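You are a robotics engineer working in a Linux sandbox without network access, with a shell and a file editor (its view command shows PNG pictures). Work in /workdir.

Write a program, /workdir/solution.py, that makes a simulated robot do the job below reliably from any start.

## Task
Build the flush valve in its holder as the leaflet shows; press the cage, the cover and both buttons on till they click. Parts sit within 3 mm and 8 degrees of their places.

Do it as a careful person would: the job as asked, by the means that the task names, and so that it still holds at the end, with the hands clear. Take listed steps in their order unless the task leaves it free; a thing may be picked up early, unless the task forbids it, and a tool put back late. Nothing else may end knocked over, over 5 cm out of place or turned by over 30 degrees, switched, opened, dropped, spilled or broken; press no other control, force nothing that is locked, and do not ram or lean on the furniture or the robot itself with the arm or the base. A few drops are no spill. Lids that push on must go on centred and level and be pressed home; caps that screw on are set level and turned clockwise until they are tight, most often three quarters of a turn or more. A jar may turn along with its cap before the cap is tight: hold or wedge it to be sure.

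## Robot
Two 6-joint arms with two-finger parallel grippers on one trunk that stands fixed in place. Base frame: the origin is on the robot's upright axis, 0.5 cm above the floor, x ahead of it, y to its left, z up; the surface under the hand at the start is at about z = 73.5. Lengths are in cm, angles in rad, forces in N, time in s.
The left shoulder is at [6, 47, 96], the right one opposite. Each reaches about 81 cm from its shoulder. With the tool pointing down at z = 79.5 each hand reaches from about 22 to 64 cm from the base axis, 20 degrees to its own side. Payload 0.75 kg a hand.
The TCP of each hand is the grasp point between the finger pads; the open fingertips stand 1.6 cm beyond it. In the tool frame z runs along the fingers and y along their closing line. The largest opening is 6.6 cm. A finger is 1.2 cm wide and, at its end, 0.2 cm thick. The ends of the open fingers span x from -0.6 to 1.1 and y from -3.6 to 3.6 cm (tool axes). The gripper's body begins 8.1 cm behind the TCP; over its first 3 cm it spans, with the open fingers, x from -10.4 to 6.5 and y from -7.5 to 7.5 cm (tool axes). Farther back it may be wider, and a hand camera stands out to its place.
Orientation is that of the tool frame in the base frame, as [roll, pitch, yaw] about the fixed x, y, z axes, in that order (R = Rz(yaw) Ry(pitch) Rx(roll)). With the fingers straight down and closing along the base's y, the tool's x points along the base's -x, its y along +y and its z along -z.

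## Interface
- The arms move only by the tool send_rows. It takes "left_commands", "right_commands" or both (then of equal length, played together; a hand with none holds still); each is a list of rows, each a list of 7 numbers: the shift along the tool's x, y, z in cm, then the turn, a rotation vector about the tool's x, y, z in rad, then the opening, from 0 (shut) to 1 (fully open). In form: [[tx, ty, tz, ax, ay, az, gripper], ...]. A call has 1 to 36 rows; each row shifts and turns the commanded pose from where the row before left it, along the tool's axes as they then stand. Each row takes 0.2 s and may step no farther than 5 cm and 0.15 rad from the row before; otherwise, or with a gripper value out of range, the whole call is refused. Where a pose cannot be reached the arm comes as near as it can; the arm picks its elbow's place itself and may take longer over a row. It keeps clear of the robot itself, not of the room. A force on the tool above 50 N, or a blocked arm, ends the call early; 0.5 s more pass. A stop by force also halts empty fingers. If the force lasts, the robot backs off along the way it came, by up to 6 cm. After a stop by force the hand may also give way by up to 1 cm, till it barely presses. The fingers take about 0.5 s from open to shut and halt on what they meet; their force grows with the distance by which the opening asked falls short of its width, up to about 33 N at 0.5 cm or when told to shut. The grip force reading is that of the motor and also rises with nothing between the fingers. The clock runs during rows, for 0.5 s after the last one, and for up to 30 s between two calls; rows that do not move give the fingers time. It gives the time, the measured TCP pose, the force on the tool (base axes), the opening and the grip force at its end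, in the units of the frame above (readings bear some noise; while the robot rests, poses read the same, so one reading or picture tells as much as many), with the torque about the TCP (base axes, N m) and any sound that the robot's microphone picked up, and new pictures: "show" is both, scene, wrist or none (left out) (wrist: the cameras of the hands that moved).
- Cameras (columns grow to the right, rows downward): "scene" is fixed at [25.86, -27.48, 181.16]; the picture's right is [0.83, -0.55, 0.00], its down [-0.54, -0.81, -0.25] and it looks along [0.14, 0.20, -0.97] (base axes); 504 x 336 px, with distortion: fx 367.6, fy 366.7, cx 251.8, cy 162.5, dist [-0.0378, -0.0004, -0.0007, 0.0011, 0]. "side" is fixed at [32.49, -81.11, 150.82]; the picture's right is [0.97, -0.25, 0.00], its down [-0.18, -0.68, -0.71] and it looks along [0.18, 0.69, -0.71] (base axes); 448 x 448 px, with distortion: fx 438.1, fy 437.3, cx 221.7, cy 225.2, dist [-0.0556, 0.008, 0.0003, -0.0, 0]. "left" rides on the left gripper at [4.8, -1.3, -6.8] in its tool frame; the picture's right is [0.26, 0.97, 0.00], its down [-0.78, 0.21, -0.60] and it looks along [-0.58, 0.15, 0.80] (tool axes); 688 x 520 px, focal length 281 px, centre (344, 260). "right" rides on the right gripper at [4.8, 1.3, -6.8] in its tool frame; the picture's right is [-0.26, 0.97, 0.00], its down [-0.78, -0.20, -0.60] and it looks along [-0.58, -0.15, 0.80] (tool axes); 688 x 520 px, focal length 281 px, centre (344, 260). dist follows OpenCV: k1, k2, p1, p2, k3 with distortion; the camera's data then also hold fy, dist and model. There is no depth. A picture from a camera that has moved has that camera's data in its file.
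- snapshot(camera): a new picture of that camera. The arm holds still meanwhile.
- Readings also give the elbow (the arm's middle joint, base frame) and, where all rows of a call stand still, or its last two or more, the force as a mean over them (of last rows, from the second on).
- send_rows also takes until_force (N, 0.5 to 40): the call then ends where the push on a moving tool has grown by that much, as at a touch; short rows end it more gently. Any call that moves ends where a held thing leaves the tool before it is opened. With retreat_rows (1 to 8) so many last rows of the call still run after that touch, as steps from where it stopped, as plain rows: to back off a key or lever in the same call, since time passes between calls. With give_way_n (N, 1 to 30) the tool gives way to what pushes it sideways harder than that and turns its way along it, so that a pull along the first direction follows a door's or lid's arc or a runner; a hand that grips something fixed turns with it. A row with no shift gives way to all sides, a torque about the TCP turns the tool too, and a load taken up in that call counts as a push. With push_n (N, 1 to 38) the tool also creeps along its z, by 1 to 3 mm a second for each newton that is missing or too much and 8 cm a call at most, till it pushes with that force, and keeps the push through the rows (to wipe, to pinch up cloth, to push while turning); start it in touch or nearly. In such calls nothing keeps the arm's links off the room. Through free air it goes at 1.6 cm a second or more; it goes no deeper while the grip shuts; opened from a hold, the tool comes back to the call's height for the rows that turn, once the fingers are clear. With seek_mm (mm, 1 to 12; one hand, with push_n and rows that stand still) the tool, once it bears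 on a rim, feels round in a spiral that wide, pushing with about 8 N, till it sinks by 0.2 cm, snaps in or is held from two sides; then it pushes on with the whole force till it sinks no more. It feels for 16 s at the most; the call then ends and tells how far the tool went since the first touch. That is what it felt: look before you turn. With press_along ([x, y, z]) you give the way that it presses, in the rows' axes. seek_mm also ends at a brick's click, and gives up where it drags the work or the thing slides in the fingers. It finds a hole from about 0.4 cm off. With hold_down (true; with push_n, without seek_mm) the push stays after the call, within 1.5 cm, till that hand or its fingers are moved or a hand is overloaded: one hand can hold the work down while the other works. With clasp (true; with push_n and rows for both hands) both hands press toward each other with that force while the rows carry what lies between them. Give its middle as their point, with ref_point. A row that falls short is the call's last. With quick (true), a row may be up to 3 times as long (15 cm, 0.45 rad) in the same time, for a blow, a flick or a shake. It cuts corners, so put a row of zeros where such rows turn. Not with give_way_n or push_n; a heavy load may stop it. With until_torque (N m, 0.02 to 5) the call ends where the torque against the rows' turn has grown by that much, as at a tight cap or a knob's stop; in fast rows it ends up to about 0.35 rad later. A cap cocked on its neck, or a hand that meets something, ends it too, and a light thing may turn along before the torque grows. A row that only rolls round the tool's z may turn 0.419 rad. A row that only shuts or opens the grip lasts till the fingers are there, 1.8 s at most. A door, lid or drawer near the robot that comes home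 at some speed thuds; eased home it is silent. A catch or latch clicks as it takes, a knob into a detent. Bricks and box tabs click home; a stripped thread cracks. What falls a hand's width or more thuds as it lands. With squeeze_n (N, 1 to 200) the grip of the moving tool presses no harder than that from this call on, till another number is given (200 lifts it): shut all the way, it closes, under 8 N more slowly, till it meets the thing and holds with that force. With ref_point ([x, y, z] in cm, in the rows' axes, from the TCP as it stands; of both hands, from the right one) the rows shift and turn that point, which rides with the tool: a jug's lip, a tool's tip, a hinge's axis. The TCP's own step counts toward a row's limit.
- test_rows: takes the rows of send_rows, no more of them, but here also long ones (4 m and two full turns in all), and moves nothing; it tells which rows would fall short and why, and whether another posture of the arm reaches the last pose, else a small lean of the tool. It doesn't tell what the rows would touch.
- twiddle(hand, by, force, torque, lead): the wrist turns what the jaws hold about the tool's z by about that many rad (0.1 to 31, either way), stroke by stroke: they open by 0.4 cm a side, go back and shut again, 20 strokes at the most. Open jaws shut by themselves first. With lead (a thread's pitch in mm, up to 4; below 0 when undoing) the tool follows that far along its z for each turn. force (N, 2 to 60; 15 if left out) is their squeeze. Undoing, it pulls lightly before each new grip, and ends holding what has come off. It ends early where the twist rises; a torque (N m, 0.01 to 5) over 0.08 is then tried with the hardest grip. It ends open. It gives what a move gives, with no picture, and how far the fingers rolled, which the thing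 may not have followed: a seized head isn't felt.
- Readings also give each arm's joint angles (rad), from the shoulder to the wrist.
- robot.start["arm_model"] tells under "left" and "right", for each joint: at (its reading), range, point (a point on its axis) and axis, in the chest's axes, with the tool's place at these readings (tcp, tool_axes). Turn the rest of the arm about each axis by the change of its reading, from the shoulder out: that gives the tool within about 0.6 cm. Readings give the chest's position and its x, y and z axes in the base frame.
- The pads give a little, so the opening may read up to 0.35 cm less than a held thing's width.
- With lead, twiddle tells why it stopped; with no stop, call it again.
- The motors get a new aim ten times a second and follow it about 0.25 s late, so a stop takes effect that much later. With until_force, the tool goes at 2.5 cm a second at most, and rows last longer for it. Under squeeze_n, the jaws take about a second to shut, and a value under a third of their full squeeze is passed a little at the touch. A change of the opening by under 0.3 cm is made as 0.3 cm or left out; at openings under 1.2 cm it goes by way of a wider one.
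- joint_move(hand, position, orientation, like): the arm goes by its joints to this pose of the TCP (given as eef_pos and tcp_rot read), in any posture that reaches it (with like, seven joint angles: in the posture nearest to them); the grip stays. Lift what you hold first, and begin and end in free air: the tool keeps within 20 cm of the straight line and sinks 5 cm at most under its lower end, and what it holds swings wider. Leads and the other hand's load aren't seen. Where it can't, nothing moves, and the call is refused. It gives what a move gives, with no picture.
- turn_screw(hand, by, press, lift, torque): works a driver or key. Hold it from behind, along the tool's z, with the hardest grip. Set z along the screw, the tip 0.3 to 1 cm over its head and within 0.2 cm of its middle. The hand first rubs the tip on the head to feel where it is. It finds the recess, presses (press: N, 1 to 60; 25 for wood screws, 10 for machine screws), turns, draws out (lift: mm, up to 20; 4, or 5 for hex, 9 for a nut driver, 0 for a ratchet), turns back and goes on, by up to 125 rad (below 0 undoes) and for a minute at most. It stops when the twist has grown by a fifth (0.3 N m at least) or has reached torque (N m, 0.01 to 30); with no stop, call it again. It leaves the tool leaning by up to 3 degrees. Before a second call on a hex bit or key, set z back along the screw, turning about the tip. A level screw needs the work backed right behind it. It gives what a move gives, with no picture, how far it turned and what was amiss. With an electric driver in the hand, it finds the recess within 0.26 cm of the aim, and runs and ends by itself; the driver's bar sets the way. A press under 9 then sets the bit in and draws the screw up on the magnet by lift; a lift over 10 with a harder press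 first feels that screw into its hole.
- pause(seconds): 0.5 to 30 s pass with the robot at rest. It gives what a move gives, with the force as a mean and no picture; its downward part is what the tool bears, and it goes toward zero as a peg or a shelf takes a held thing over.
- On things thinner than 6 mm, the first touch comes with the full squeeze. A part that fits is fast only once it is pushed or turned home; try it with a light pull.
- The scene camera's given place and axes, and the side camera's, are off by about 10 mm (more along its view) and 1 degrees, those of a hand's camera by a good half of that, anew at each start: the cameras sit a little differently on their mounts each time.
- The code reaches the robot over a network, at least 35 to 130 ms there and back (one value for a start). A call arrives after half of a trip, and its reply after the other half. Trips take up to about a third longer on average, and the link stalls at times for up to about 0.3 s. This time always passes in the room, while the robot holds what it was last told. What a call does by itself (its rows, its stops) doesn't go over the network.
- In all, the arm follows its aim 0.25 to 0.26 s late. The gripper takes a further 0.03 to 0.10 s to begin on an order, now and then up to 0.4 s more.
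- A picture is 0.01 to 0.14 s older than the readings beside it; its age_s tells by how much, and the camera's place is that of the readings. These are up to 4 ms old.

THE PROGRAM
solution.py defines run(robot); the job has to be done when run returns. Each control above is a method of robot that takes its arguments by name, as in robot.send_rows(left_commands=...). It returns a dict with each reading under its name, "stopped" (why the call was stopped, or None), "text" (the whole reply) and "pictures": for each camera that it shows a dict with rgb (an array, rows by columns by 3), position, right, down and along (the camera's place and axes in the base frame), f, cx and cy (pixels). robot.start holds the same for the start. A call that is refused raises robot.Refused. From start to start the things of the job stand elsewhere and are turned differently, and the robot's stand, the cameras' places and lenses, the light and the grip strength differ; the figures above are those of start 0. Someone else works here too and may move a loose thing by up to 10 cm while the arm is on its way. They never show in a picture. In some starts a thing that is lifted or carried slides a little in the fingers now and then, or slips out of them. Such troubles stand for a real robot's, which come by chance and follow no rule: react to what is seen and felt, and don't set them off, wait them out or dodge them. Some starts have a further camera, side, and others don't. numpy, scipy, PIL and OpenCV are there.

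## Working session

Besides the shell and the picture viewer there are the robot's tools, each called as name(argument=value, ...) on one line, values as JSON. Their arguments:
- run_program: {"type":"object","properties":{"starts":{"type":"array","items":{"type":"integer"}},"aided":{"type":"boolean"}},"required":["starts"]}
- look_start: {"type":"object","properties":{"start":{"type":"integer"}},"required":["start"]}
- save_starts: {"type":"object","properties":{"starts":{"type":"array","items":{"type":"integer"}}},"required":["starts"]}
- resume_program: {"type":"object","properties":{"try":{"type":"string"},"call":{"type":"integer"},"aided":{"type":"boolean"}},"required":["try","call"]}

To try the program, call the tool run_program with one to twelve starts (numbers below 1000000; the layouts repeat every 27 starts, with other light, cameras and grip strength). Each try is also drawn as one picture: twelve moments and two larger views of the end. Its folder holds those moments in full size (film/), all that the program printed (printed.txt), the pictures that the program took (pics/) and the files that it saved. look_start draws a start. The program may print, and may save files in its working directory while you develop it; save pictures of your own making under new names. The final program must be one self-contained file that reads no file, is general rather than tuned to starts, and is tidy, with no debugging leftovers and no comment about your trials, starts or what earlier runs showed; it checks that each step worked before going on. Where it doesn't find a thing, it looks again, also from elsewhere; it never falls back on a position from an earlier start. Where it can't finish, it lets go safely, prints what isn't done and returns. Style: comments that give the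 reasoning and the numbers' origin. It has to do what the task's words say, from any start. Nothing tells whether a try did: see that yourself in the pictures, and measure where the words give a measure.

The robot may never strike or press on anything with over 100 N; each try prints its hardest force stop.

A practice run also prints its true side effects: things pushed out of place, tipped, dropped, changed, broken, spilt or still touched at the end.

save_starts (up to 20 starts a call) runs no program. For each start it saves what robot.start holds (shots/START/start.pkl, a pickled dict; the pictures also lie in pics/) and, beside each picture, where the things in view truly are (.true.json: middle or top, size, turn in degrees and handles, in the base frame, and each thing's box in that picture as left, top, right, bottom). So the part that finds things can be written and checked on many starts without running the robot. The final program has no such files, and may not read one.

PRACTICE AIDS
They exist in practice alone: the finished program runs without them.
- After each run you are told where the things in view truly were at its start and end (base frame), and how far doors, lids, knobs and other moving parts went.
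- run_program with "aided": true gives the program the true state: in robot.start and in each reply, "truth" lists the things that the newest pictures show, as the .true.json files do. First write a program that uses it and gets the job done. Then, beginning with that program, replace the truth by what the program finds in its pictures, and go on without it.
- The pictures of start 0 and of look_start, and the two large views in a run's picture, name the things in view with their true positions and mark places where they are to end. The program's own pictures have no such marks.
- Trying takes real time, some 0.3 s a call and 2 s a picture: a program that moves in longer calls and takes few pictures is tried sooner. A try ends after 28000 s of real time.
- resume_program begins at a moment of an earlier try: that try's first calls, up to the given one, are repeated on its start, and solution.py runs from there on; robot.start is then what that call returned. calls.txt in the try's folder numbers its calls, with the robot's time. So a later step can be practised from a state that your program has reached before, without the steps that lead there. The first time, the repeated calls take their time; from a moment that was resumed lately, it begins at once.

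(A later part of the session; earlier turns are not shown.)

```bash
cd /workdir; mkdir -p bak && cp -r src bak/src_011; cat > dev/lg <<'E'
#!/bin/bash
# lg RUN FROM TO [exclude regex]
awk -v a=$2 -v b=$3 '$1>=a && $1<=b' $(ls -d /workdir/runs/*$1 | tail -1)/log.txt | grep -Ev "${4:-zzzz}" | cut -c1-${W:-150}
E
chmod +x dev/lg; ls runs | grep 011; grep "==" runs/011_start5/log.txt | tr '\n' ' '; dev/lg 011_start10 17 112 "settle|#[0-9]+ . [0-9]+$"
```

```text
011_start0
011_start10
011_start5
17 == gasket 68 == seat 98 == seal 133 == tube 167 == green float 199 == blue float 227 == cage 266 == pipe 301 == cover 17 == gasket
17 plan gasket left tilt 20 stops 0 costs 0.00 1.43
28 gap 0.73 expected 0.83 18.00
30 #32 l 2 gasket:0.81/0.6
33 #33 l 8 gasket:0.64/0.2
34 #34 r 10 gasket:0.75/2.5
34 error [0.4 -2.2 29.4 -0.4 -0.1 -0. ] [0.3 -2.5 29.3 0.4 -0.1 0. ]
37 #35 l 6 gasket:0.54/0.9
38 #36 r 10 gasket:0.76/1.5
38 error [-1.2 0.7 8.2 -0.1 -0. -0. ] [-1.8 0.6 8. -0.1 0. 0. ]
44 sink 0 [-0.4 -1.3 1.3 -0.3 -0.2 -0. ] [-4.2, 3.7, 3.0] 0.73
45 sink 0 [2.2 0.2 1.5 0. -0.5 0. ] [-0.6, 0.4, 1.9] 0.73
46 sink 4 [1.7 -0.3 0.6 -0.2 -0.5 -0. ] [3.4, -4.0, 9.6] 0.73
48 #37 l 6 gasket:0.58/1.2
49 #38 r 10 gasket:0.70/1.8
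49 error [1.7 -0.4 0.7 -0.2 -0.5 -0. ] [1.6 -0.7 1. -0.9 -1.1 -0. ]
53 placed [True, True] [-0.4 -2. 1.9 -1.1 -0.2 -0. ]
53 plan gasket left tilt 15 stops 0 costs 1.66 1.49
56 #41 l 6 cover:0.36/0.5
62 gap 0.76 expected 0.82 17.50
63 #43 l 6 gasket:0.67/1.6
63 in hand change [-0.2 -0.3 0.9 0.4 1.9 -0. ] 0.76
65 #44 l 6 gasket:0.66/0.5
66 #45 r 10 gasket:0.74/1.5
66 error [-0.8 -2.2 1.9 -1.3 1.7 0. ] [-1. -2.9 2.3 -1. 1.3 0. ]
69 #46 l 6 gasket:0.71/1.9
70 #47 r 10 gasket:0.77/1.7
70 error [0. 0.6 11.2 -0.2 0.1 0. ] [0.1 0.6 10.8 0.2 0. -0. ]
76 sink 0 [0.4 0.3 1.2 0.1 -0.4 0. ] [1.3, -1.6, 2.0] 0.73
77 sink 0 [0.4 0.2 0.9 0. 0. -0. ] [-5.1, 6.9, 0.8] 0.73
79 #48 l 6 gasket:0.70/0.9
80 #49 r 10 gasket:0.75/1.6
80 error [1.2 0.1 1.7 0. 0. -0. ] [0.8 0.1 1.5 -0.3 -0.2 -0. ]
84 placed [True, True] [0.8 0.2 1.4 0.6 -0.9 0. ]
84 == seat
84 plan seat left tilt 25 stops 0 costs 0.00 0.00
91 gap 0.70 expected 0.80 23.40
93 #54 l 8 seat:0.74/0.4
96 #55 l 8 seat:0.72/0.2
97 #56 r 9 seat:0.74/1.3
97 error [1.7 0.9 50.5 0.3 -0.4 0.3] [1.4 0.8 50. 0.3 -0.3 0.6]
101 #57 l 7 seat:0.73/0.5
102 #58 r 9 seat:0.76/0.6
102 error [-0.5 -1.1 27.6 -0.3 0.1 0.3] [-0.5 -1.1 27.8 -0.4 0.1 0.1]
108 sink 0 [2.5 1.4 20.2 0.4 -0.6 -0. ] [1.4, -0.4, 7.8] 0.70
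109 sink 0 [-0.4 -1. 15.2 -0.2 0.2 0.1] [-1.9, 2.5, -0.3] 0.70
110 sink 0 [5.7 3.1 12. 0.6 -1.3 -0.2] [-0.8, 1.1, 10.7] 0.70
111 sink 4 [5.9 3.5 12. 0.9 -1.3 -0. ] [-1.2, 1.3, 15.1] 0.70
112 sink 8 [3.7 2.7 11. 0.5 -1. -0.1] [-1.0, 2.7, 18.0] 0.70
```

```bash
cd /workdir && ls src dev runs | head -100 && wc -l src/*.py && cat src/a_math.py src/b_shape.py src/c_view.py
```

```text
dev:
ba.py
ba1.py
ba2.py
ba3.pkl
ba3.py
bafit.py
build.py
cal.py
debug_tail.py
ed.py
fing.py
kin0.pkl
kin1.pkl
kin1.py
kin2.py
kin3.py
kin4.pkl
kin7.pkl
lg
mask.pkl
models.py
mont.py
py
refit.py
servo.py
stiff.py
sv.py
tcal.py
tplan.py
trec.py
u.py
v1.py
x_base.py
x_cal.py

runs:
002_start9
003_start9
004_start10
005_start10
005_start2
006_start10
007_start10
008_start10
009_start0
009_start10
009_start5
010_start0
010_start1
010_start4
010_start7
011_start0
011_start10
011_start5

src:
a_math.py
b_shape.py
c_view.py
d_robot.py
e_parts.py
f_world.py
g_sight.py
h_plan.py
i_arm.py
j_scout.py
k_fit.py
l_job.py
  113 src/a_math.py
  163 src/b_shape.py
  202 src/c_view.py
   91 src/d_robot.py
  122 src/e_parts.py
  135 src/f_world.py
  275 src/g_sight.py
  222 src/h_plan.py
  190 src/i_arm.py
   72 src/j_scout.py
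  147 src/k_fit.py
  173 src/l_job.py
 1905 total
import collections
import contextlib
import functools
import itertools

import cv2
import numpy as np
from scipy.spatial import ConvexHull
from scipy.spatial.transform import Rotation

# ---------------------------------------------------------------------------
# Frames. A pose is a 4 x 4 matrix; lengths are in cm and angles in rad.
# Most helpers also take stacks of their arguments.
# ---------------------------------------------------------------------------
DEG = np.pi / 180
UP = np.array([0.0, 0.0, 1.0])


def rot(axis, angle):
    i, j = (axis + 1) % 3, (axis + 2) % 3
    R = np.zeros(np.shape(angle) + (3, 3))
    R[..., axis, axis] = 1
    R[..., i, i] = R[..., j, j] = np.cos(angle)
    R[..., j, i] = np.sin(angle)
    R[..., i, j] = -R[..., j, i]
    return R


rot_x, rot_y, rot_z = (functools.partial(rot, axis) for axis in range(3))


def turn(rotvec):
    return cv2.Rodrigues(np.array(rotvec, float))[0]


def rotvec_of(R):
    return Rotation.from_matrix(R).as_rotvec()


def swing(a, b):
    """The shortest turn that takes direction a to direction b."""
    axis = np.cross(a, b) + (1e-9, 0, 0)
    return turn(unit(axis) * np.arctan2(np.linalg.norm(axis), np.dot(a, b)))


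def frame(p=(0, 0, 0), R=np.eye(3)):
    T = np.zeros(np.broadcast_shapes(np.shape(p)[:-1], np.shape(R)[:-2]) + (4, 4))
    T[..., :3, :3], T[..., :3, 3], T[..., 3, 3] = R, p, 1
    return T


def inverse(T):
    R = T[..., :3, :3].swapaxes(-1, -2)
    return frame(-(R @ T[..., :3, 3:])[..., 0], R)


def apply(T, points):
    return np.asarray(points, float) @ T[:3, :3].T + T[:3, 3]


def about(point, R):
    """The motion that turns by R round a point."""
    return frame(point - R @ point, R)


def nudge(six):
    """The small motion given by a shift and a rotation vector."""
    return frame(six[:3], turn(six[3:6]))


def offset(A, B):
    """Shift and rotation vector from pose A to pose B, in A's axes."""
    D = inverse(A) @ B
    return np.r_[D[:3, 3], rotvec_of(D[:3, :3])]


def adjoint(T):
    """Rewrites a nudge of the frame T as a nudge of the frame that T is given in."""
    A = np.zeros((6, 6))
    A[:3, :3] = A[3:, 3:] = T[:3, :3]
    x, y, z = T[:3, 3]
    A[:3, 3:] = np.array([[0, -z, y], [z, 0, -x], [-y, x, 0]]) @ T[:3, :3]
    return A


def spread(shift, angle):
    """The covariance of a nudge, from standard deviations (one, or one for each axis)."""
    return np.diag(np.r_[np.ones(3) * shift, np.ones(3) * angle] ** 2)


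def raised(T, height):
    return frame(np.multiply.outer(height, UP)) @ T


def length(v):
    return np.linalg.norm(v, axis=-1)


def unit(v):
    return v / (length(v)[..., None] + 1e-15)


def wrap(a, period=2 * np.pi):
    return (a + period / 2) % period - period / 2


def yaw_of(T):
    return np.arctan2(T[1, 0], T[0, 0])


def tilt_of(T):
    return np.arccos(np.clip(T[..., 2, 2], -1, 1))
def note(*a): print(*[np.round(x, 2) if isinstance(x, (float, np.floating, np.ndarray)) else x for x in a])  #DEV
from a_math import *  #DEV


# ---------------------------------------------------------------------------
# Solids: turned profiles and blocks, with their edges and a ray test.
# ---------------------------------------------------------------------------
BLOCK_FACES = [(0, 3, 2, 1), (4, 5, 6, 7), (0, 1, 5, 4), (1, 2, 6, 5), (2, 3, 7, 6), (3, 0, 4, 7)]
BLOCK_EDGES = [(*sorted(set(f) & set(g)), i, j)
               for (i, f), (j, g) in itertools.combinations(enumerate(BLOCK_FACES), 2)
               if set(f) & set(g)]


def block(xs, ys, zs, top_xs=None, top_ys=None, yaw=0.0):
    """The eight corners of a box whose top may differ from its foot."""
    corners = [(x[i], y[j], z) for x, y, z in ((xs, ys, zs[0]), (top_xs or xs, top_ys or ys, zs[1]))
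               for i, j in ((0, 0), (1, 0), (1, 1), (0, 1))]
    return np.array(corners) @ rot_z(yaw).T


def ring(inner, outer, bottom, top, chamfer=0.0):
    """The profile of a tube; a chamfer breaks all four of its edges."""
    if not chamfer:
        return [(inner, bottom), (outer, bottom), (outer, top), (inner, top)]
    c = chamfer
    return [(inner + c, bottom), (outer - c, bottom), (outer, bottom + c), (outer, top - c),
            (outer - c, top), (inner + c, top), (inner, top - c), (inner, bottom + c)]


class Shape:
    """A union of turned profiles and convex blocks.

    A profile is (x of its upright axis, corners (r, z) counter-clockwise).
    """

    def __init__(self, colour, profiles=(), blocks=(), spacing=0.25, shiny=False):
        self.colour = np.log(np.array(colour, float))
        self.shiny = shiny
        self.spacing = spacing
        creases, walls, segments, planes = [], [], [], []
        for x0, corners in profiles:
            a = np.array(corners, float)
            b = np.roll(a, -1, 0)
            normal = unit(np.c_[b[:, 1] - a[:, 1], a[:, 0] - b[:, 0]])
            for k, (r, z) in enumerate(a):
                if r > 0 or b[k, 0] > 0:
                    segments.append((x0, r, z, *b[k], *normal[k]))
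                    count = int(abs(b[k, 1] - z) / spacing + 0.37)
                    walls += [(x0, *(a[k] + (b[k] - a[k]) * (i + 0.5) / count), *normal[k])
                              for i in range(count)]
                if r > 0:
                    count = max(12, int(2 * np.pi * r / spacing))
                    angle = (np.arange(count) + 0.5 * k) * 2 * np.pi / count
                    out = np.c_[np.cos(angle), np.sin(angle), 0 * angle]
                    creases.append(np.stack(
                        [out * r + (x0, 0, z), np.cross(UP, out)]
                        + [out * n[0] + UP * n[1] for n in (normal[k - 1], normal[k])], 1))
        for v in blocks:
            normal = unit(np.array([np.cross(v[c] - v[a], v[d] - v[b]) for a, b, c, d in BLOCK_FACES]))
            middle = v[np.array(BLOCK_FACES)].mean(1)
            normal *= np.sign(np.sum(normal * (middle - v.mean(0)), 1))[:, None]
            planes.append(np.c_[normal, np.sum(normal * middle, 1)])
            for a, b, i, j in BLOCK_EDGES:
                count = int(length(v[b] - v[a]) / spacing + 0.37)
                rows = np.tile([v[a], unit(v[b] - v[a]), normal[i], normal[j]], (count, 1, 1))
                rows[:, 0] += np.outer((np.arange(count) + 0.5) / max(count, 1), v[b] - v[a])
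                creases.append(rows)
        # Each crease sample holds its point, its direction and both faces' normals.
        self.creases = np.concatenate(creases)
        self.walls = np.array(walls).reshape(-1, 5)
        self.segments = np.array(segments).reshape(-1, 7)
        self.planes = np.array(planes).reshape(-1, 6, 4)
        self.corners = np.array(blocks).reshape(-1, 3)
        self.points = self.creases[:, 0]
        self.middle = (self.points.min(0) + self.points.max(0)) / 2
        self.radius = length(self.points - self.middle).max() + spacing
        self.height = self.points[:, 2].max()

    def skin(self):
        """Points about 7 mm apart on the edges and turned walls, for keeping clear of the solid."""
        x0, r, z = self.walls.T[:3, :, None]
        angle = np.arange(24) * 15 * DEG
        walls = np.stack([x0 + r * np.cos(angle), r * np.sin(angle), z + 0 * angle], -1)
        points = np.r_[self.points, walls.reshape(-1, 3)]
        points = points[np.argsort(-length(points - self.middle))]
        return points[np.unique(np.round(points / 0.7), axis=0, return_index=True)[1]]

    def distance(self, poses, points):
        """For each pose of this solid's blocks, the least distance of the points (below 0: inside).

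        The farthest face plane of a block stands for the distance, which errs on the safe side.
        """
        points = np.c_[points, np.ones(len(points))].T.astype(np.float32)
        planes = self.planes.transpose(1, 0, 2).reshape(-1, 4) * (1, 1, 1, -1)
        return np.array([(moved @ points).reshape(6, -1).max(0).min(initial=99)
                         for moved in (planes @ inverse(poses)).astype(np.float32)])

    def edges(self, eye):
        """Points, directions and outward normals of creases and outlines, and which face the eye."""
        point, along, n1, n2 = self.creases.transpose(1, 0, 2)
        front1, front2 = (np.sum(n * (eye - point), 1) > 0 for n in (n1, n2))
        found = [(point, along, n1 * front1[:, None] + n2 * front2[:, None], front1 | front2)]
        # A turned wall's outline lies where its normal is square to the line of sight.
        x0, r, z, nr, nz = self.walls.T
        cosine = (r - nz / nr * (eye[2] - z)) / (np.hypot(eye[0] - x0, eye[1]) + 1e-9)
        for side in (-1, 1):
            angle = np.arctan2(eye[1], eye[0] - x0) + side * np.arccos(np.clip(cosine, -1, 1))
            c, s = np.cos(angle), np.sin(angle)
            found.append((np.c_[x0 + r * c, r * s, z], np.c_[-nz * c, -nz * s, nr],
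                          np.c_[nr * c, nr * s, nz], (np.abs(cosine) < 0.98) & (nr > 0)))
        return [np.concatenate(column) for column in zip(*found)]

    def cast(self, eye, rays):
        """How far along each ray (in its own lengths) it meets the solid, and the normal there."""
        reach, normal = np.full(len(rays), np.inf), np.zeros((len(rays), 3))
        to_middle = self.middle - eye
        near = np.flatnonzero(to_middle @ to_middle - np.maximum(unit(rays) @ to_middle, 0) ** 2
                              < self.radius ** 2)
        for cast, faces in ((self._cast_turned, self.segments), (self._cast_blocks, self.planes)):
            if len(near) and len(faces):
                with np.errstate(divide="ignore", invalid="ignore"):
                    t, n = cast(eye, rays[near])
                closer = t < reach[near]
                reach[near[closer]], normal[near[closer]] = t[closer], n[closer]
        return reach, normal

    def _cast_turned(self, eye, rays):
        dx, dy, dz = np.ascontiguousarray(rays.T)
        flat = dx * dx + dy * dy
        best, which = np.full(len(rays), np.inf), np.zeros(len(rays), int)
        for k, (x0, r0, z0, r1, z1, nr, nz) in enumerate(self.segments):
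            ex, ey, ez = eye[0] - x0, eye[1], eye[2]
            b, c = ex * dx + ey * dy, ex * ex + ey * ey
            if abs(nr) < 1e-6:
                if nz * (ez - z0) <= 0:
                    continue
                t = (z0 - ez) / dz
                square = (flat * t + 2 * b) * t + c
                within = (square - r0 * r0) * (square - r1 * r1) <= 0
            else:
                slope = (r1 - r0) / (z1 - z0)
                r_eye = r0 + slope * (ez - z0)
                a, b = flat - (slope * dz) ** 2, b - r_eye * slope * dz
                # Of the cone's two roots, the one where the ray enters the material.
                t = (-b - np.sign(nr) * np.sqrt(b * b - a * (c - r_eye * r_eye))) / a
                z = ez + t * dz
                within = (z - z0) * (z - z1) <= 0
            hit = within & (t > 0) & (t < best)
            best[hit], which[hit] = t[hit], k
        x0, nr, nz = self.segments[which][:, [0, 5, 6]].T
        out = unit(np.c_[eye[0] - x0 + best * dx, eye[1] + best * dy])
        return best, np.c_[out * nr[:, None], nz]

    def _cast_blocks(self, eye, rays):
        best, normal = np.full(len(rays), np.inf), np.zeros((len(rays), 3))
        for planes in self.planes:
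            slope = planes[:, :3] @ rays.T
            t = (planes[:, 3] - planes[:, :3] @ eye)[:, None] / slope
            entries = np.where(slope < 0, t, -np.inf)
            entry = entries.max(0)
            hit = (entry > 0) & (entry < np.where(slope >= 0, t, np.inf).min(0)) & (entry < best)
            best[hit], normal[hit] = entry[hit], planes[entries[:, hit].argmax(0), :3]
        return best, normal
from b_shape import *  #DEV


# ---------------------------------------------------------------------------
# Pictures, and the edges that a solid should show in them.
# ---------------------------------------------------------------------------
# Brightness and two colour differences, from red, green and blue.
OPPONENT = np.array([[1 / 3, 1 / 3, 1 / 3], [0.5, -0.5, 0.0], [0.29, 0.29, -0.58]], np.float32)
# The kind of colour that lies behind an outline; only the sense of the step to it is used.
BACKDROP = (120, 102, 86)


class Picture:
    """One picture with its lens and its gradients."""

    def __init__(self, data):
        self.rgb = np.ascontiguousarray(data["rgb"])
        self.f, self.centre = data["f"], np.array([data["cx"], data["cy"]])
        if "dist" in data:
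            lens = np.array([[self.f, 0, data["cx"]], [0, data["fy"], data["cy"]], [0, 0, 1]])
            ideal = lens.copy()
            ideal[1, 1] = self.f
            self.rgb = cv2.undistort(self.rgb, lens, np.array(data["dist"], float), None, ideal)
        self.size = np.array(self.rgb.shape[1::-1])
        self.given = frame(data["position"], Rotation.from_matrix(
            np.array([data["right"], data["down"], data["along"]]).T).as_matrix())
        image = cv2.GaussianBlur(self.rgb.astype(np.float32) @ OPPONENT.T, (0, 0), 0.7)
        self.gradients = [cv2.Scharr(image, -1, *axis, scale=1 / 32) for axis in ((1, 0), (0, 1))]
        # Most of a picture is plain, so the median gradient measures its grain.
        self.grain = 0.5 + 2.5 * float(np.median(np.abs(self.gradients[0][::3, ::3, 0])))

    def project(self, points):
        return points[..., :2] / np.maximum(points[..., 2:], 1e-3) * self.f + self.centre

    def rays(self, pixels):
        return np.c_[(pixels - self.centre) / self.f, np.ones(len(pixels))]

    def holds(self, pixels, border=3):
        return np.all((pixels > border) & (pixels < self.size - 1 - border), axis=-1)

    def strength(self, edges, pixels):
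        """How strongly each expected edge shows at each of its trial pixels (edges x trials x 2)."""
        pixels = pixels.astype(np.float32)
        normal = edges.normal.astype(np.float32)
        step = sum(cv2.remap(g, pixels, None, cv2.INTER_LINEAR) * normal[:, k, None, None]
                   for k, g in enumerate(self.gradients))
        signed = np.einsum("ijk,ik->ij", step, edges.contrast)
        return np.maximum(signed, -signed * edges.either_way[:, None])


def first_hit(solids, rays):
    """Casts rays from a camera at solids (shape, pose in the camera, scale)."""
    reach, which = np.full(len(rays), np.inf), np.full(len(rays), -1)
    normal = np.zeros((len(rays), 3))
    for k, (shape, T, scale) in enumerate(solids):
        t, n = shape.cast(inverse(T)[:3, 3] / scale, rays @ T[:3, :3] / scale)
        closer = t < reach
        reach[closer], which[closer], normal[closer] = t[closer], k, n[closer] @ T[:3, :3].T
    return reach, which, normal


class Edges:
    """The edge samples of one solid that a camera can see, with the contrast to expect."""

    def __init__(self, picture, solid, solids, up, most=400):
        shape, T, scale = solid
        local, along, out, keep = shape.edges(inverse(T)[:3, 3] / scale)
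        point = apply(T, local * scale)
        keep &= (point[:, 2] > 1.5) & picture.holds(picture.project(point))
        index = np.flatnonzero(keep)
        index = index[np.linspace(0, len(index) - 1, min(len(index), 2 * most)).astype(int)]
        # A sample lifted 0.2 mm off its edge is in view if nothing lies before it.
        lifted = apply(T, (local[index] + 0.02 * out[index]) * scale)
        index = index[first_hit(solids, lifted)[0] > 0.998]
        point = point[index]
        pixel = picture.project(point)
        run = (picture.project(point + 0.01 * along[index] @ T[:3, :3].T) - pixel) / 0.01
        normal = unit(run)[:, ::-1] * (1, -1)
        # The faces 1.5 px to either side tell the colour step. Light comes from above:
        # upright walls are about 0.4 darker in log brightness than level faces.
        colours = np.array([s[0].colour for s in solids] + [np.log(BACKDROP)])
        shiny = np.array([s[0].shiny for s in solids] + [False])
        reach, which, face = (a.reshape(2, len(index), *a.shape[1:]) for a in first_hit(
            solids, picture.rays(np.r_[pixel + 1.5 * normal, pixel - 1.5 * normal])))
        shade = np.where(which < 0, 0, 0.4 * (face @ up - 1))
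        colour = (colours[which] + shade[..., None]) @ OPPONENT.T
        step = colour[0] - colour[1]
        tinted = length(step[:, 1:]) > 0.3
        either_way = ~tinted & ((np.abs(step[:, 0]) < 0.3) | shiny[which].any(0))
        step[:, 0] = np.where(either_way, np.copysign(0.4, step[:, 0]), step[:, 0] * np.where(tinted, 0.4, 1))
        # Creases inside one smooth face (where two pieces of the model meet) don't show.
        with np.errstate(invalid="ignore"):
            seen = ((which[0] != which[1]) | (np.sum(face[0] * face[1], 1) < 0.9)
                    | (np.abs(reach[0] - reach[1]) > 0.5) | shape.shiny)
        self.index, self.local, self.pixel = index[seen], local[index[seen]], pixel[seen]
        self.normal = normal[seen]
        self.contrast = unit(step[seen]).astype(np.float32)
        self.either_way = either_way[seen].astype(np.float32)
        # Samples closer together than 3 px see the same pixels and share their say.
        self.weight = np.minimum(1, length(run[seen]) * shape.spacing / 3)

    def match(self, picture, pixel, span):
        """For each sample, the way along its normal to the likeliest edge, and how clear that is."""
        steps = np.arange(-int(span) - 2, int(span) + 3)
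        strength = picture.strength(self, pixel[:, None] + steps[:, None] * self.normal[:, None])
        before, here, after = strength[:, :-2], strength[:, 1:-1], strength[:, 2:]
        peak = (here >= before) & (here > after) & (here > 0)
        way = steps[1:-1] + np.where(peak, (after - before) / (2 * (2 * here - before - after) + 1e-9), 0)
        merit = np.where(peak, np.sqrt(np.abs(here)), 0) * np.exp(-(way / span) ** 2)
        best = np.arange(len(pixel)), merit.argmax(1)
        return way[best], peak[best] * here[best] ** 2 / (here[best] ** 2 + picture.grain ** 2)

    def shift_scores(self, picture, span, stride=1.5):
        """The share of the edges found when all are shifted alike, over a square of shifts."""
        steps = np.arange(-int(span / stride), int(span / stride) + 1) * stride
        shifts = np.stack(np.meshgrid(steps, steps), -1).reshape(-1, 2)
        strength = np.maximum(picture.strength(self, self.pixel[:, None] + shifts), 0)
        score = self.weight @ (strength / (strength + 2 * picture.grain)) / self.weight.sum()
        return shifts, score


def pixel_motion(picture, T, local):
    """How the pixels of a solid's points move with a nudge of its pose (points x 2 x 6)."""
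    point = apply(T, local)
    lens = np.zeros((len(point), 2, 3))
    lens[:, 0, 0] = lens[:, 1, 1] = 1
    lens[:, :, 2] = -point[:, :2] / point[:, 2:]
    shift = (lens * (picture.f / point[:, 2, None, None])) @ T[:3, :3]
    return np.concatenate([shift, np.cross(local[:, None], shift)], 2)


class Fit:
    """Lays a solid's edges on those in a picture.

    The seven unknowns are a nudge of its pose and a change of its scale; prior is their
    covariance. amount tells how much edge is in view, support which share of it was found.
    """

    def __init__(self, picture, solid, others, up, prior, step=np.zeros(7)):
        self.picture, self.solid, self.others, self.up = picture, solid, others, up
        self.step, self.support, self.surprise = step, 0.0, 0.0
        if not self._trace():
            return
        # Shadows and blur shift an outline by some 0.3 px, and fatten or thin it
        # by as much, which looks like a change of scale.
        shift = 0.3 * length(solid[1][:3, 3]) / picture.f
        self.slack = np.diag(np.r_[[shift] * 3, [0.3 * DEG] * 3, 0.002 + 0.3 / self.edges.pixel.std(0).sum()] ** 2)
        prior = prior + self.slack
        stiffness = np.linalg.inv(prior)
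        span = self._shift(prior)
        rounds = 4 + int(3 * np.log(span / 2))
        for k, span in enumerate(np.maximum(span * 0.72 ** np.arange(rounds), 2)):
            if k % 3 == 1 and not self._trace():
                return
            pixel, motion = self._pixels()
            way, clear = self.edges.match(picture, pixel, span)
            J = np.einsum("ij,ijk->ik", self.edges.normal, motion)
            # A match is trusted to a third of the span that was searched, strays less.
            weight = clear * self.edges.weight / ((span / 3) ** 2 + way ** 2)
            self.information = J.T @ (J * weight[:, None])
            self.step = self.step + np.linalg.solve(self.information + stiffness,
                                                    J.T @ (weight * way) - stiffness @ self.step)
        say = self.edges.weight * (1 - 0.5 * self.edges.either_way)
        self.support = say @ (np.sqrt(clear) * np.exp(-(way / 1.3) ** 2)) / say.sum()
        self.pull = stiffness @ self.step
        self.surprise = np.sqrt(self.step @ self.pull)

    @property
    def placed(self):
        shape, T, scale = self.solid
        return shape, T @ nudge(self.step), scale + self.step[6]

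    @property
    def merit(self):
        return self.support - 0.004 * self.surprise ** 2

    def _trace(self):
        self.edges = Edges(self.picture, self.placed, [self.placed] + self.others, self.up)
        self.amount = self.edges.weight.sum()
        return self.amount > 12

    def _pixels(self):
        _, T, scale = self.placed
        local = self.edges.local
        motion = pixel_motion(self.picture, T, local * scale)
        return (self.picture.project(apply(T, local * scale)),
                np.concatenate([motion, motion[..., :3] @ local[..., None]], 2))

    def _shift(self, prior):
        """Slides the whole outline to where it fits best; gives the span that is left to search."""
        motion = self._pixels()[1]
        mean = motion.mean(0)
        doubt = mean @ prior @ mean.T + np.eye(2)
        span = min(3 * np.sqrt(doubt.diagonal().max()), 45)
        if span > 4:
            shifts, score = self.edges.shift_scores(self.picture, span)
            score -= 0.005 * np.sum(shifts @ np.linalg.inv(doubt) * shifts, 1)
            gain = prior @ mean.T @ np.linalg.inv(doubt)
            self.step = self.step + gain @ shifts[score.argmax()]
            prior = prior - gain @ mean @ prior
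        J = np.einsum("ij,ijk->ik", self.edges.normal, motion)
        return np.clip(2.5 * np.sqrt(np.mean(np.sum(J @ prior * J, 1))), 2.5, 50)
```

```bash
cd /workdir && cat src/d_robot.py src/e_parts.py src/f_world.py
```

```text
from c_view import *  #DEV


# ---------------------------------------------------------------------------
# The robot's build: link lengths and joint ranges as in its arm model, the
# hand as in its description and as its own camera shows it.
# ---------------------------------------------------------------------------
SHOULDER = {"left": frame((6, 47, 96)), "right": frame((6, -47, 96))}
UPPER_ARM, CRANK = np.hypot(5.955, 30), np.arctan2(5.955, 30)
FOREARM, HAND = 30.0, 19.97
JOINT_AXES = (2, 1, 1, 2, 1, 2)
# The elbow stays 20 degrees short of straight and the wrist 12 degrees, since
# a straight joint would let the arm choose another posture than the planned one.
LOWEST = np.array([-2.0, -1.7, CRANK + 20 * DEG, -2.95, 12 * DEG, -2.95])
HIGHEST = np.array([2.0, 1.2, 2.9, 2.95, 2.1, 2.95])
WIDEST = 6.6
# The middle of the last square centimetre of a finger's pad, in the tool frame.
PAD = np.array([0.34, 0.0, 1.1])
DOWN = np.diag([-1.0, 1.0, -1.0])
BLACK = (25, 25, 25)
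LINK = Shape(BLACK, blocks=[block((-3.5, 3.5), (-4, 4), (-3, 32))], spacing=1.5)


def joint_frames(q):
    """The frame after each of the six joints, from the shoulder; the last one is the tool's."""
    q = np.moveaxis(q, -1, 0)
    steps = [(0, rot_z(q[0])), (0, rot_y(q[1] + CRANK)), (UPPER_ARM, rot_y(q[2] - CRANK)),
             (FOREARM, rot_z(q[3])), (0, rot_y(q[4])), (HAND, rot_z(q[5]))]
    return list(itertools.accumulate((frame(reach * UP, R) for reach, R in steps), np.matmul))


def tool_at(q):
    return joint_frames(q)[-1]


def joints_for(T):
    """The joint angles, elbow up, for a tool pose given from the shoulder."""
    wrist = T[..., :3, 3] - HAND * T[..., :3, 2]
    span = length(wrist)
    waist, pitch = np.arctan2(wrist[..., 1], wrist[..., 0]), np.arccos(wrist[..., 2] / span)
    upper, fore = (pitch + side * np.arccos(np.clip((a * a + span ** 2 - b * b) / (2 * a * span), -1, 1))
                   for side, a, b in ((-1, UPPER_ARM, FOREARM), (1, FOREARM, UPPER_ARM)))
    R = rot_y(-fore) @ rot_z(-waist) @ T[..., :3, :3]
    return np.stack([waist, upper - CRANK, fore - upper + CRANK, np.arctan2(R[..., 1, 2], R[..., 0, 2]),
                     tilt_of(R), np.arctan2(R[..., 2, 1], -R[..., 2, 0])], -1)


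def levers(q):
    """The lever that the tool's weight has on each joint, signed like the rise it makes."""
    frames = joint_frames(q)
    return np.stack([np.cross(F[..., :3, axis], (frames[-1] - F)[..., :3, 3])[..., 2]
                     for F, axis in zip(frames, JOINT_AXES)], -1)


def jacobian(q):
    """The nudge of the tool, in its own axes, for a turn of each joint."""
    frames = joint_frames(q)
    back = inverse(frames[-1])
    return np.array([adjoint(back @ F)[:, 3 + axis] for F, axis in zip(frames, JOINT_AXES)]).T


def strain(q):
    """How awkward a posture is: 0 when easy, about 1 for each joint at a limit, infinite beyond."""
    room = np.minimum(q - LOWEST, HIGHEST - q) / (np.array([10, 5, 25, 90, 25, 50]) * DEG)
    return np.where(room.min(-1) < 0, np.inf, np.sum(np.maximum(1 - room, 0) ** 2, -1))


def leaning(azimuth, tilt):
    """The tool's axes with a level closing line, the fingers tilted from straight down to an azimuth.

    With a positive tilt the hand's camera is underneath.
    """
    return rot_z(azimuth) @ rot_y(-tilt) @ DOWN


@functools.lru_cache(maxsize=None)
def _hand_shapes(gap):
    finger = block((-1.75, 1.694), (0.435, 2.126), (-2.8, 1.6), (-0.159, 0.836), (0, 0.166))
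    knuckle = block((-2.8, 2.6), (0.7, 3.1), (-8.1, -2.5), (-1.8, 1.8), (0.35, 2.6))
    fingers, knuckles = ([(b + (0, gap / 2, 0)) * (1, side, 1) for side in (1, -1)] for b in (finger, knuckle))
    rest = knuckles + [block((-3.5, 3.5), (-7.5, 7.5), (-11.5, -8.1)),    # rail
                       block((-3.5, 3.5), (-4, 4), (-22, -11.5)),         # motors
                       block((-11.1, -3.5), (-2.3, 2.3), (-14, -9.3))]    # bracket
    camera = block((3.3, 6.5), (-3, 3), (-9.5, -6.3))
    return (Shape(BLACK, blocks=fingers, spacing=0.12), Shape(BLACK, blocks=rest, spacing=1.5),
            Shape(BLACK, blocks=fingers + rest + [camera], spacing=0.8))


def hand_shapes(gap):
    """The fingers, what else hides things from the hand's camera, and the whole hand."""
    return _hand_shapes(round(float(gap), 2))
from d_robot import *  #DEV


# ---------------------------------------------------------------------------
# The kit. The proportions were measured in close-up pictures; its actual size
# is one common scale that the program measures anew. Each part's frame has z
# along the valve's axis, from the part's foot, and x toward the overflow pipe.
# ---------------------------------------------------------------------------
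WHITE, GREY, CHROME = (190, 190, 182), (115, 115, 122), (120, 120, 115)
PIPE_X = 5.15
LUGS = (-0.94, 1.29)


def button(half_width, dot):
    """A box; the dot on top and the pocket below stand a hair proud, so that their edges count."""
    return Shape(CHROME, [(0, ring(0, dot, 1.3, 1.39))],
                 [block((-half_width, half_width), (-1.67, 1.67), (0, 1.38)),
                  block((-0.33, 0.33), (-0.85, 0.85), (-0.001, 0.1))], spacing=0.15, shiny=True)


SHAPES = {
    "holder": Shape(
        (60, 60, 64), [(0, [(2.23, 0.6), (3.43, 0.6), (3.43, 3.65), (3.15, 3.65), (3.15, 3.33), (2.23, 3.33)])],
        [block((-5.61, 9.58), (-4.62, 4.62), (0, 0.6)), block((3.93, 6.47), (-2.15, 2.15), (0.6, 4.31))]
        + [block((4.3, 6.1), (1.72, 2.17), (4.31, 5.21), top_ys=(2.08, 2.17)) * (1, side, 1) for side in (1, -1)],
        spacing=0.35, shiny=True),
    "gasket": Shape((28, 28, 28), [(0, ring(2.23, 2.97, 0, 0.8))]),
    "seat": Shape(
        WHITE,
        [(0, [(1.79, 0), (2.08, 0), (2.08, 2.19), (2.97, 2.19), (2.97, 2.59), (2.16, 2.59), (2.16, 3.06),
              (2.01, 3.23), (1.79, 3.23)]),
         (0, [(0, 2.61), (0.39, 2.61), (0.39, 11.45), (0.2, 11.67), (0, 11.67)]),
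         (PIPE_X, [(0, 2.24), (1.68, 2.24), (1.68, 4.67), (1.33, 4.67), (1.33, 2.65), (0, 2.65)])],
        [block((2.74, 3.75), (-0.96, 0.96), (2.17, 3.27)), block((-0.1, 0.1), (-1.8, 1.8), (1.81, 2.61))]),
    "seal": Shape((150, 40, 35), [(0, [(0.45, 0), (2.07, 0), (2.07, 0.27), (0.88, 0.27), (0.88, 1.11),
                                       (0.78, 1.21), (0.45, 1.21)])]),
    "tube": Shape(GREY, [(0, [(0.95, 0), (1.98, 0), (1.98, 1.09), (1.08, 1.09), (1.08, 7.12), (0.94, 7.26),
                              (0.45, 7.26), (0.45, 1.0), (0.95, 1.0)])]),
    "green float": Shape((45, 120, 60), [(0, ring(1.14, 2.08, 0, 1.98, 0.13))]),
    "blue float": Shape((45, 85, 165), [(0, ring(1.14, 2.08, 0, 2.74, 0.13))]),
    "cage": Shape(
        WHITE, [(0, ring(2.23, 2.56, 0, 1.37)), (0, ring(2.23, 2.56, 6.12, 9.06))],
        [block((2.19, 2.51), (-0.58, 0.58), (1.27, 6.22), yaw=yaw * DEG) for yaw in (45, 135, 225, 315)]),
    "pipe": Shape(WHITE, [(0, ring(1.08, 1.28, 0, 12.08))]),
    "cover": Shape(
        GREY,
        [(0, [(0, 0), (2.2, 0), (2.2, 0.75), (2.65, 0.75), (2.65, 1.35), (2.5, 1.6), (0, 1.6)]),
         (PIPE_X, ring(1.37, 1.72, 0.87, 1.6))],
        [block((2.3, 3.7), (-0.86, 0.86), (0.88, 1.59))]
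        + [block((x - 0.28, x + 0.28), (-0.8, 0.8), (1.6, 2.25), (x - 0.2, x + 0.2), (-0.74, 0.74)) for x in LUGS]),
    "funnel": Shape((35, 135, 130), [(0, [(1.37, 0), (1.56, 0), (1.56, 1.45), (2.08, 2.76), (1.81, 2.76),
                                          (1.3, 1.41), (1.08, 1.41), (1.08, 1.1), (1.37, 1.1)])]),
    "big button": button(1.17, 0.63),
    "small button": button(0.73, 0.31),
}

# Grips are tried from all these sides of a part and at all these tilts to its axis.
AZIMUTHS, TILTS = np.meshgrid(np.arange(0, 360, 10) * DEG, np.arange(-180, 180, 5) * DEG, indexing="ij")


class Part:
    """What the leaflet and the part's shape say about handling it.

    host, place: the part that locates it, and where its origin lies in that part's frame.
    entries: heights above its place at which it meets a lead-in, from the top down.
    grip: height and half width at which the pads take it (two half widths for a box).
    wall: how far from its axis it is taken, if it is too soft to be taken across.
    folds: how many times it looks the same in a turn (0: round); reversible: also upside down.
    """

    def __init__(self, name, host, place, entries, grip, folds=0, reversible=False, clicks=False, wall=0.0):
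        self.name, self.shape, self.host, self.entries = name, SHAPES[name], host, entries
        self.place = np.array([place[0], 0.0, place[1]])
        self.grip_point, self.boxy = grip[0] * UP, len(grip) > 2
        # Every second tilt takes the wall on the other side.
        self.aside = np.outer((-1) ** np.arange(TILTS.shape[1]), (0, wall, 0))
        self.half_widths = np.where(np.abs(np.sin(AZIMUTHS)) > 0.7, grip[1], grip[-1])
        self.folds, self.reversible, self.clicks, self.wall = folds, reversible, clicks, wall
        self.spins = np.linspace(0, 2 * np.pi, folds or 24, endpoint=False)
        self.carrier = "holder" if host == "holder" else "seat"

    def turned_like(self, T, other):
        """The pose T, turned as near to another as leaves the part looking the same."""
        yaw = yaw_of(inverse(T) @ other)
        return T @ frame(R=rot_z(yaw - (wrap(yaw, 2 * np.pi / self.folds) if self.folds else 0)))

    def rests(self):
        """The turns that lay it on each face it can rest on, upright first."""
        points = self.shape.points - self.shape.skin.mean(0)
        faces = ConvexHull(points).equations
        downs = [-UP]
        for face in faces[np.argsort(-faces[:, 3])] if self.host else ():
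            down = face[:3] * (1, 1, -1 if self.reversible and face[2] > 0 else 1)
            # It rests on a face of its hull if its middle lies over that face.
            stable = np.all(faces[:, :3] @ (-face[3] * face[:3]) + faces[:, 3] < 0.005)
            alike = rot_z(np.linspace(0, 2 * np.pi, (self.folds or 36) + 1)) @ down
            if stable and np.max(alike @ np.transpose(downs)) < np.cos(20 * DEG):
                downs.append(down)
        return [swing(down, -UP) for down in downs]

    def resting(self, R, spot, scale):
        """Its pose when it lies on the table turned by R, with its middle over a spot."""
        middle = R @ self.shape.middle * scale
        return frame((*(spot[:2] - middle[:2]), -scale * np.min(self.shape.points @ R[2])), R)


# In the leaflet's order.
PARTS = {part.name: part for part in (
    Part("holder", None, (0, 0), (), (0, 0), folds=1),
    Part("gasket", "holder", (0, 3.45), (0.3,), (0.95, 0.4), reversible=True, wall=2.57),
    Part("seat", "holder", (0, 2.16), (2.2,), (7.0, 0.39), folds=1),
    Part("seal", "seat", (0, 3.31), (8.44,), (1.15, 0.88)),
    Part("tube", "seat", (0, 3.66), (7.05,), (5.0, 1.08)),
    Part("green float", "tube", (0, 1.09), (6.2,), (1.3, 2.08), reversible=True),
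    Part("blue float", "tube", (0, 3.07), (4.2,), (1.8, 2.08), reversible=True),
    Part("cage", "seat", (0, 2.6), (6.9, 0.9), (7.7, 2.56), folds=4, clicks=True),
    Part("pipe", "seat", (PIPE_X, 2.65), (2.05,), (7.5, 1.28), reversible=True),
    Part("cover", "cage", (0, 8.31), (3.0, 0.75), (1.4, 2.65), folds=1, clicks=True),
    Part("funnel", "pipe", (0, 10.98), (1.1,), (2.6, 2.08)),
    Part("big button", "cover", (LUGS[0], 1.6), (0.6,), (1.0, 1.17, 1.67), folds=2, clicks=True),
    Part("small button", "cover", (LUGS[1], 1.6), (0.6,), (1.0, 0.73, 1.67), folds=2, clicks=True))}
from e_parts import *  #DEV


# ---------------------------------------------------------------------------
# What is believed about the room: one Kalman filter over the arms' errors, the
# cameras' mounts, the kit's scale and every part's pose. Its frame is the base
# frame lowered onto the table top.
# ---------------------------------------------------------------------------
# What is left of a tool's error once its arm's constant errors are known.
PLAY = spread(0.05, 0.15 * DEG)


class World:
    """Named poses, each given in its parent's frame, and named numbers, with one covariance."""

    def __init__(self):
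        self.value, self.parent, self.slot, self.prior = {}, dict.fromkeys(PARTS), {}, {}
        self.joints, self.gap = {}, {}
        self.missing, self.trust = set(PARTS), {}
        self.cov = np.zeros((0, 0))
        self.put("scale", np.ones(1), np.eye(1) * 0.04 ** 2)
        # The description puts the table at about 73.5, give or take a centimetre or so.
        self.put("robot", frame(-73.5 * UP), spread((0, 0, 1.2), 0))
        for side, shoulder in SHOULDER.items():
            self.put(side + " shoulder", shoulder, spread((0.4, 0.3, 0.15), 0.3 * DEG), "robot")
            self.put(side + " offsets", np.zeros(6), spread(0.5 * DEG, 3 * DEG))
            self.put(side, frame(), PLAY, side + " shoulder")

    @property
    def scale(self):
        return self.value["scale"][0]

    @property
    def things(self):
        return [name for name in PARTS if name in self.value]

    def loose(self, name):
        return name != "holder" and self.parent[name] is None

    def put(self, name, value, cov, parent=None):
        """Sets an unknown afresh, forgetting what was known of it."""
        if name not in self.slot:
            self.slot[name] = slice(len(self.cov), len(self.cov) + len(cov))
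            self.cov = np.pad(self.cov, (0, len(cov)))
        self.value[name], self.parent[name], self.prior[name] = value, parent, cov
        self.loosen(name, cov, keep=0)

    def loosen(self, name, cov, keep=1.0):
        slot = self.slot[name]
        self.cov[slot] *= keep
        self.cov[:, slot] *= keep
        self.cov[slot, slot] += cov

    def start_over(self):
        """Keeps all values, but is only twice as sure of each as when it was first set."""
        for name, cov in self.prior.items():
            self.loosen(name, cov / 4, keep=0)

    def read_arm(self, side, q, gap):
        """Takes new readings; the play is a new one once the joints have turned by some 15 degrees."""
        keep = np.exp(-length(q - self.joints.get(side, q)) / 0.25)
        self.value[side] = nudge(keep * offset(frame(), self.value[side]))
        self.loosen(side, (1 - keep ** 2) * PLAY, keep)
        self.joints[side], self.gap[side] = q, gap

    def locate(self, name):
        """A frame's pose, and how it is nudged by a change of each unknown."""
        if name is None:
            return frame(), np.zeros((6, len(self.cov)))
        T, J = self.locate(self.parent[name])
        if name in SHOULDER:
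            q = self.joints[name] + self.value[name + " offsets"]
            T, J = T @ tool_at(q), adjoint(inverse(tool_at(q))) @ J
            J[:, self.slot[name + " offsets"]] += jacobian(q)
        J = adjoint(inverse(self.value[name])) @ J
        J[:, self.slot[name]] += np.eye(6)
        return T @ self.value[name], J

    def pose(self, name):
        return self.locate(name)[0]

    def hand_over(self, name, parent):
        """Lets a thing ride on another parent from now on, where it is."""
        (T, J), (P, K) = self.locate(name), self.locate(parent)
        self.value[name], self.parent[name] = inverse(P) @ T, parent
        change = np.eye(len(self.cov))
        change[self.slot[name]] = J - adjoint(inverse(T) @ P) @ K
        self.cov = change @ self.cov @ change.T

    def relabel(self, name, motion):
        """Swaps a part's frame for another in which the part looks the same."""
        self.value[name] = self.value[name] @ motion
        slot, A = self.slot[name], adjoint(inverse(motion))
        self.cov[slot] = A @ self.cov[slot]
        self.cov[:, slot] = self.cov[:, slot] @ A.T

    def seen_from(self, camera, name):
        """A thing's pose in a camera, and how a Fit's seven unknowns depend on those of the filter."""
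        (T, J), (C, K) = self.locate(name), self.locate(camera)
        J = np.r_[J - adjoint(inverse(T) @ C) @ K, np.zeros((1, len(self.cov)))]
        J[6, self.slot["scale"]] = name not in SHOULDER
        return inverse(C) @ T, J

    def learn(self, J, fit):
        reach = self.cov @ J.T
        change = reach @ fit.pull
        self.cov -= reach @ np.linalg.solve(np.eye(7) + fit.information @ (J @ reach + fit.slack),
                                            fit.information) @ reach.T
        self.cov = (self.cov + self.cov.T) / 2
        # The filter is linear: correcting an arm by an angle leaves errors of about its square, 40 cm out.
        bend = sum(np.sum(change[self.slot[side + " offsets"]] ** 2) for side in SHOULDER)
        for name, value in self.value.items():
            step = change[self.slot[name]]
            self.value[name] = value @ nudge(step) if value.ndim == 2 else value + step
            if value.ndim == 2 and self.parent[name] in (None, "robot"):
                self.loosen(name, spread(40 * bend, bend))

    def tool_at(self, side, q):
        """Where the tool truly is when the joints read q."""
        return self.pose(side + " shoulder") @ tool_at(q + self.value[side + " offsets"]) @ self.value[side]

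    def joints_for(self, side, T):
        """What the joints read when the tool truly is at T."""
        T = inverse(self.pose(side + " shoulder")) @ T @ inverse(self.value[side])
        return joints_for(T) - self.value[side + " offsets"]

    def solids(self):
        """Everything that can hide something, by name: shape, pose and scale."""
        found = {name: (SHAPES[name], self.pose(name), self.scale) for name in self.things}
        for side, q in self.joints.items():
            fingers, rest, _ = hand_shapes(self.gap[side])
            links = self.pose(side + " shoulder") @ np.array(joint_frames(q))
            found.update({side: (fingers, self.pose(side), 1), side + " hand": (rest, self.pose(side), 1),
                          side + " upper arm": (LINK, links[1], 1), side + " forearm": (LINK, links[2], 1)})
        return found
```

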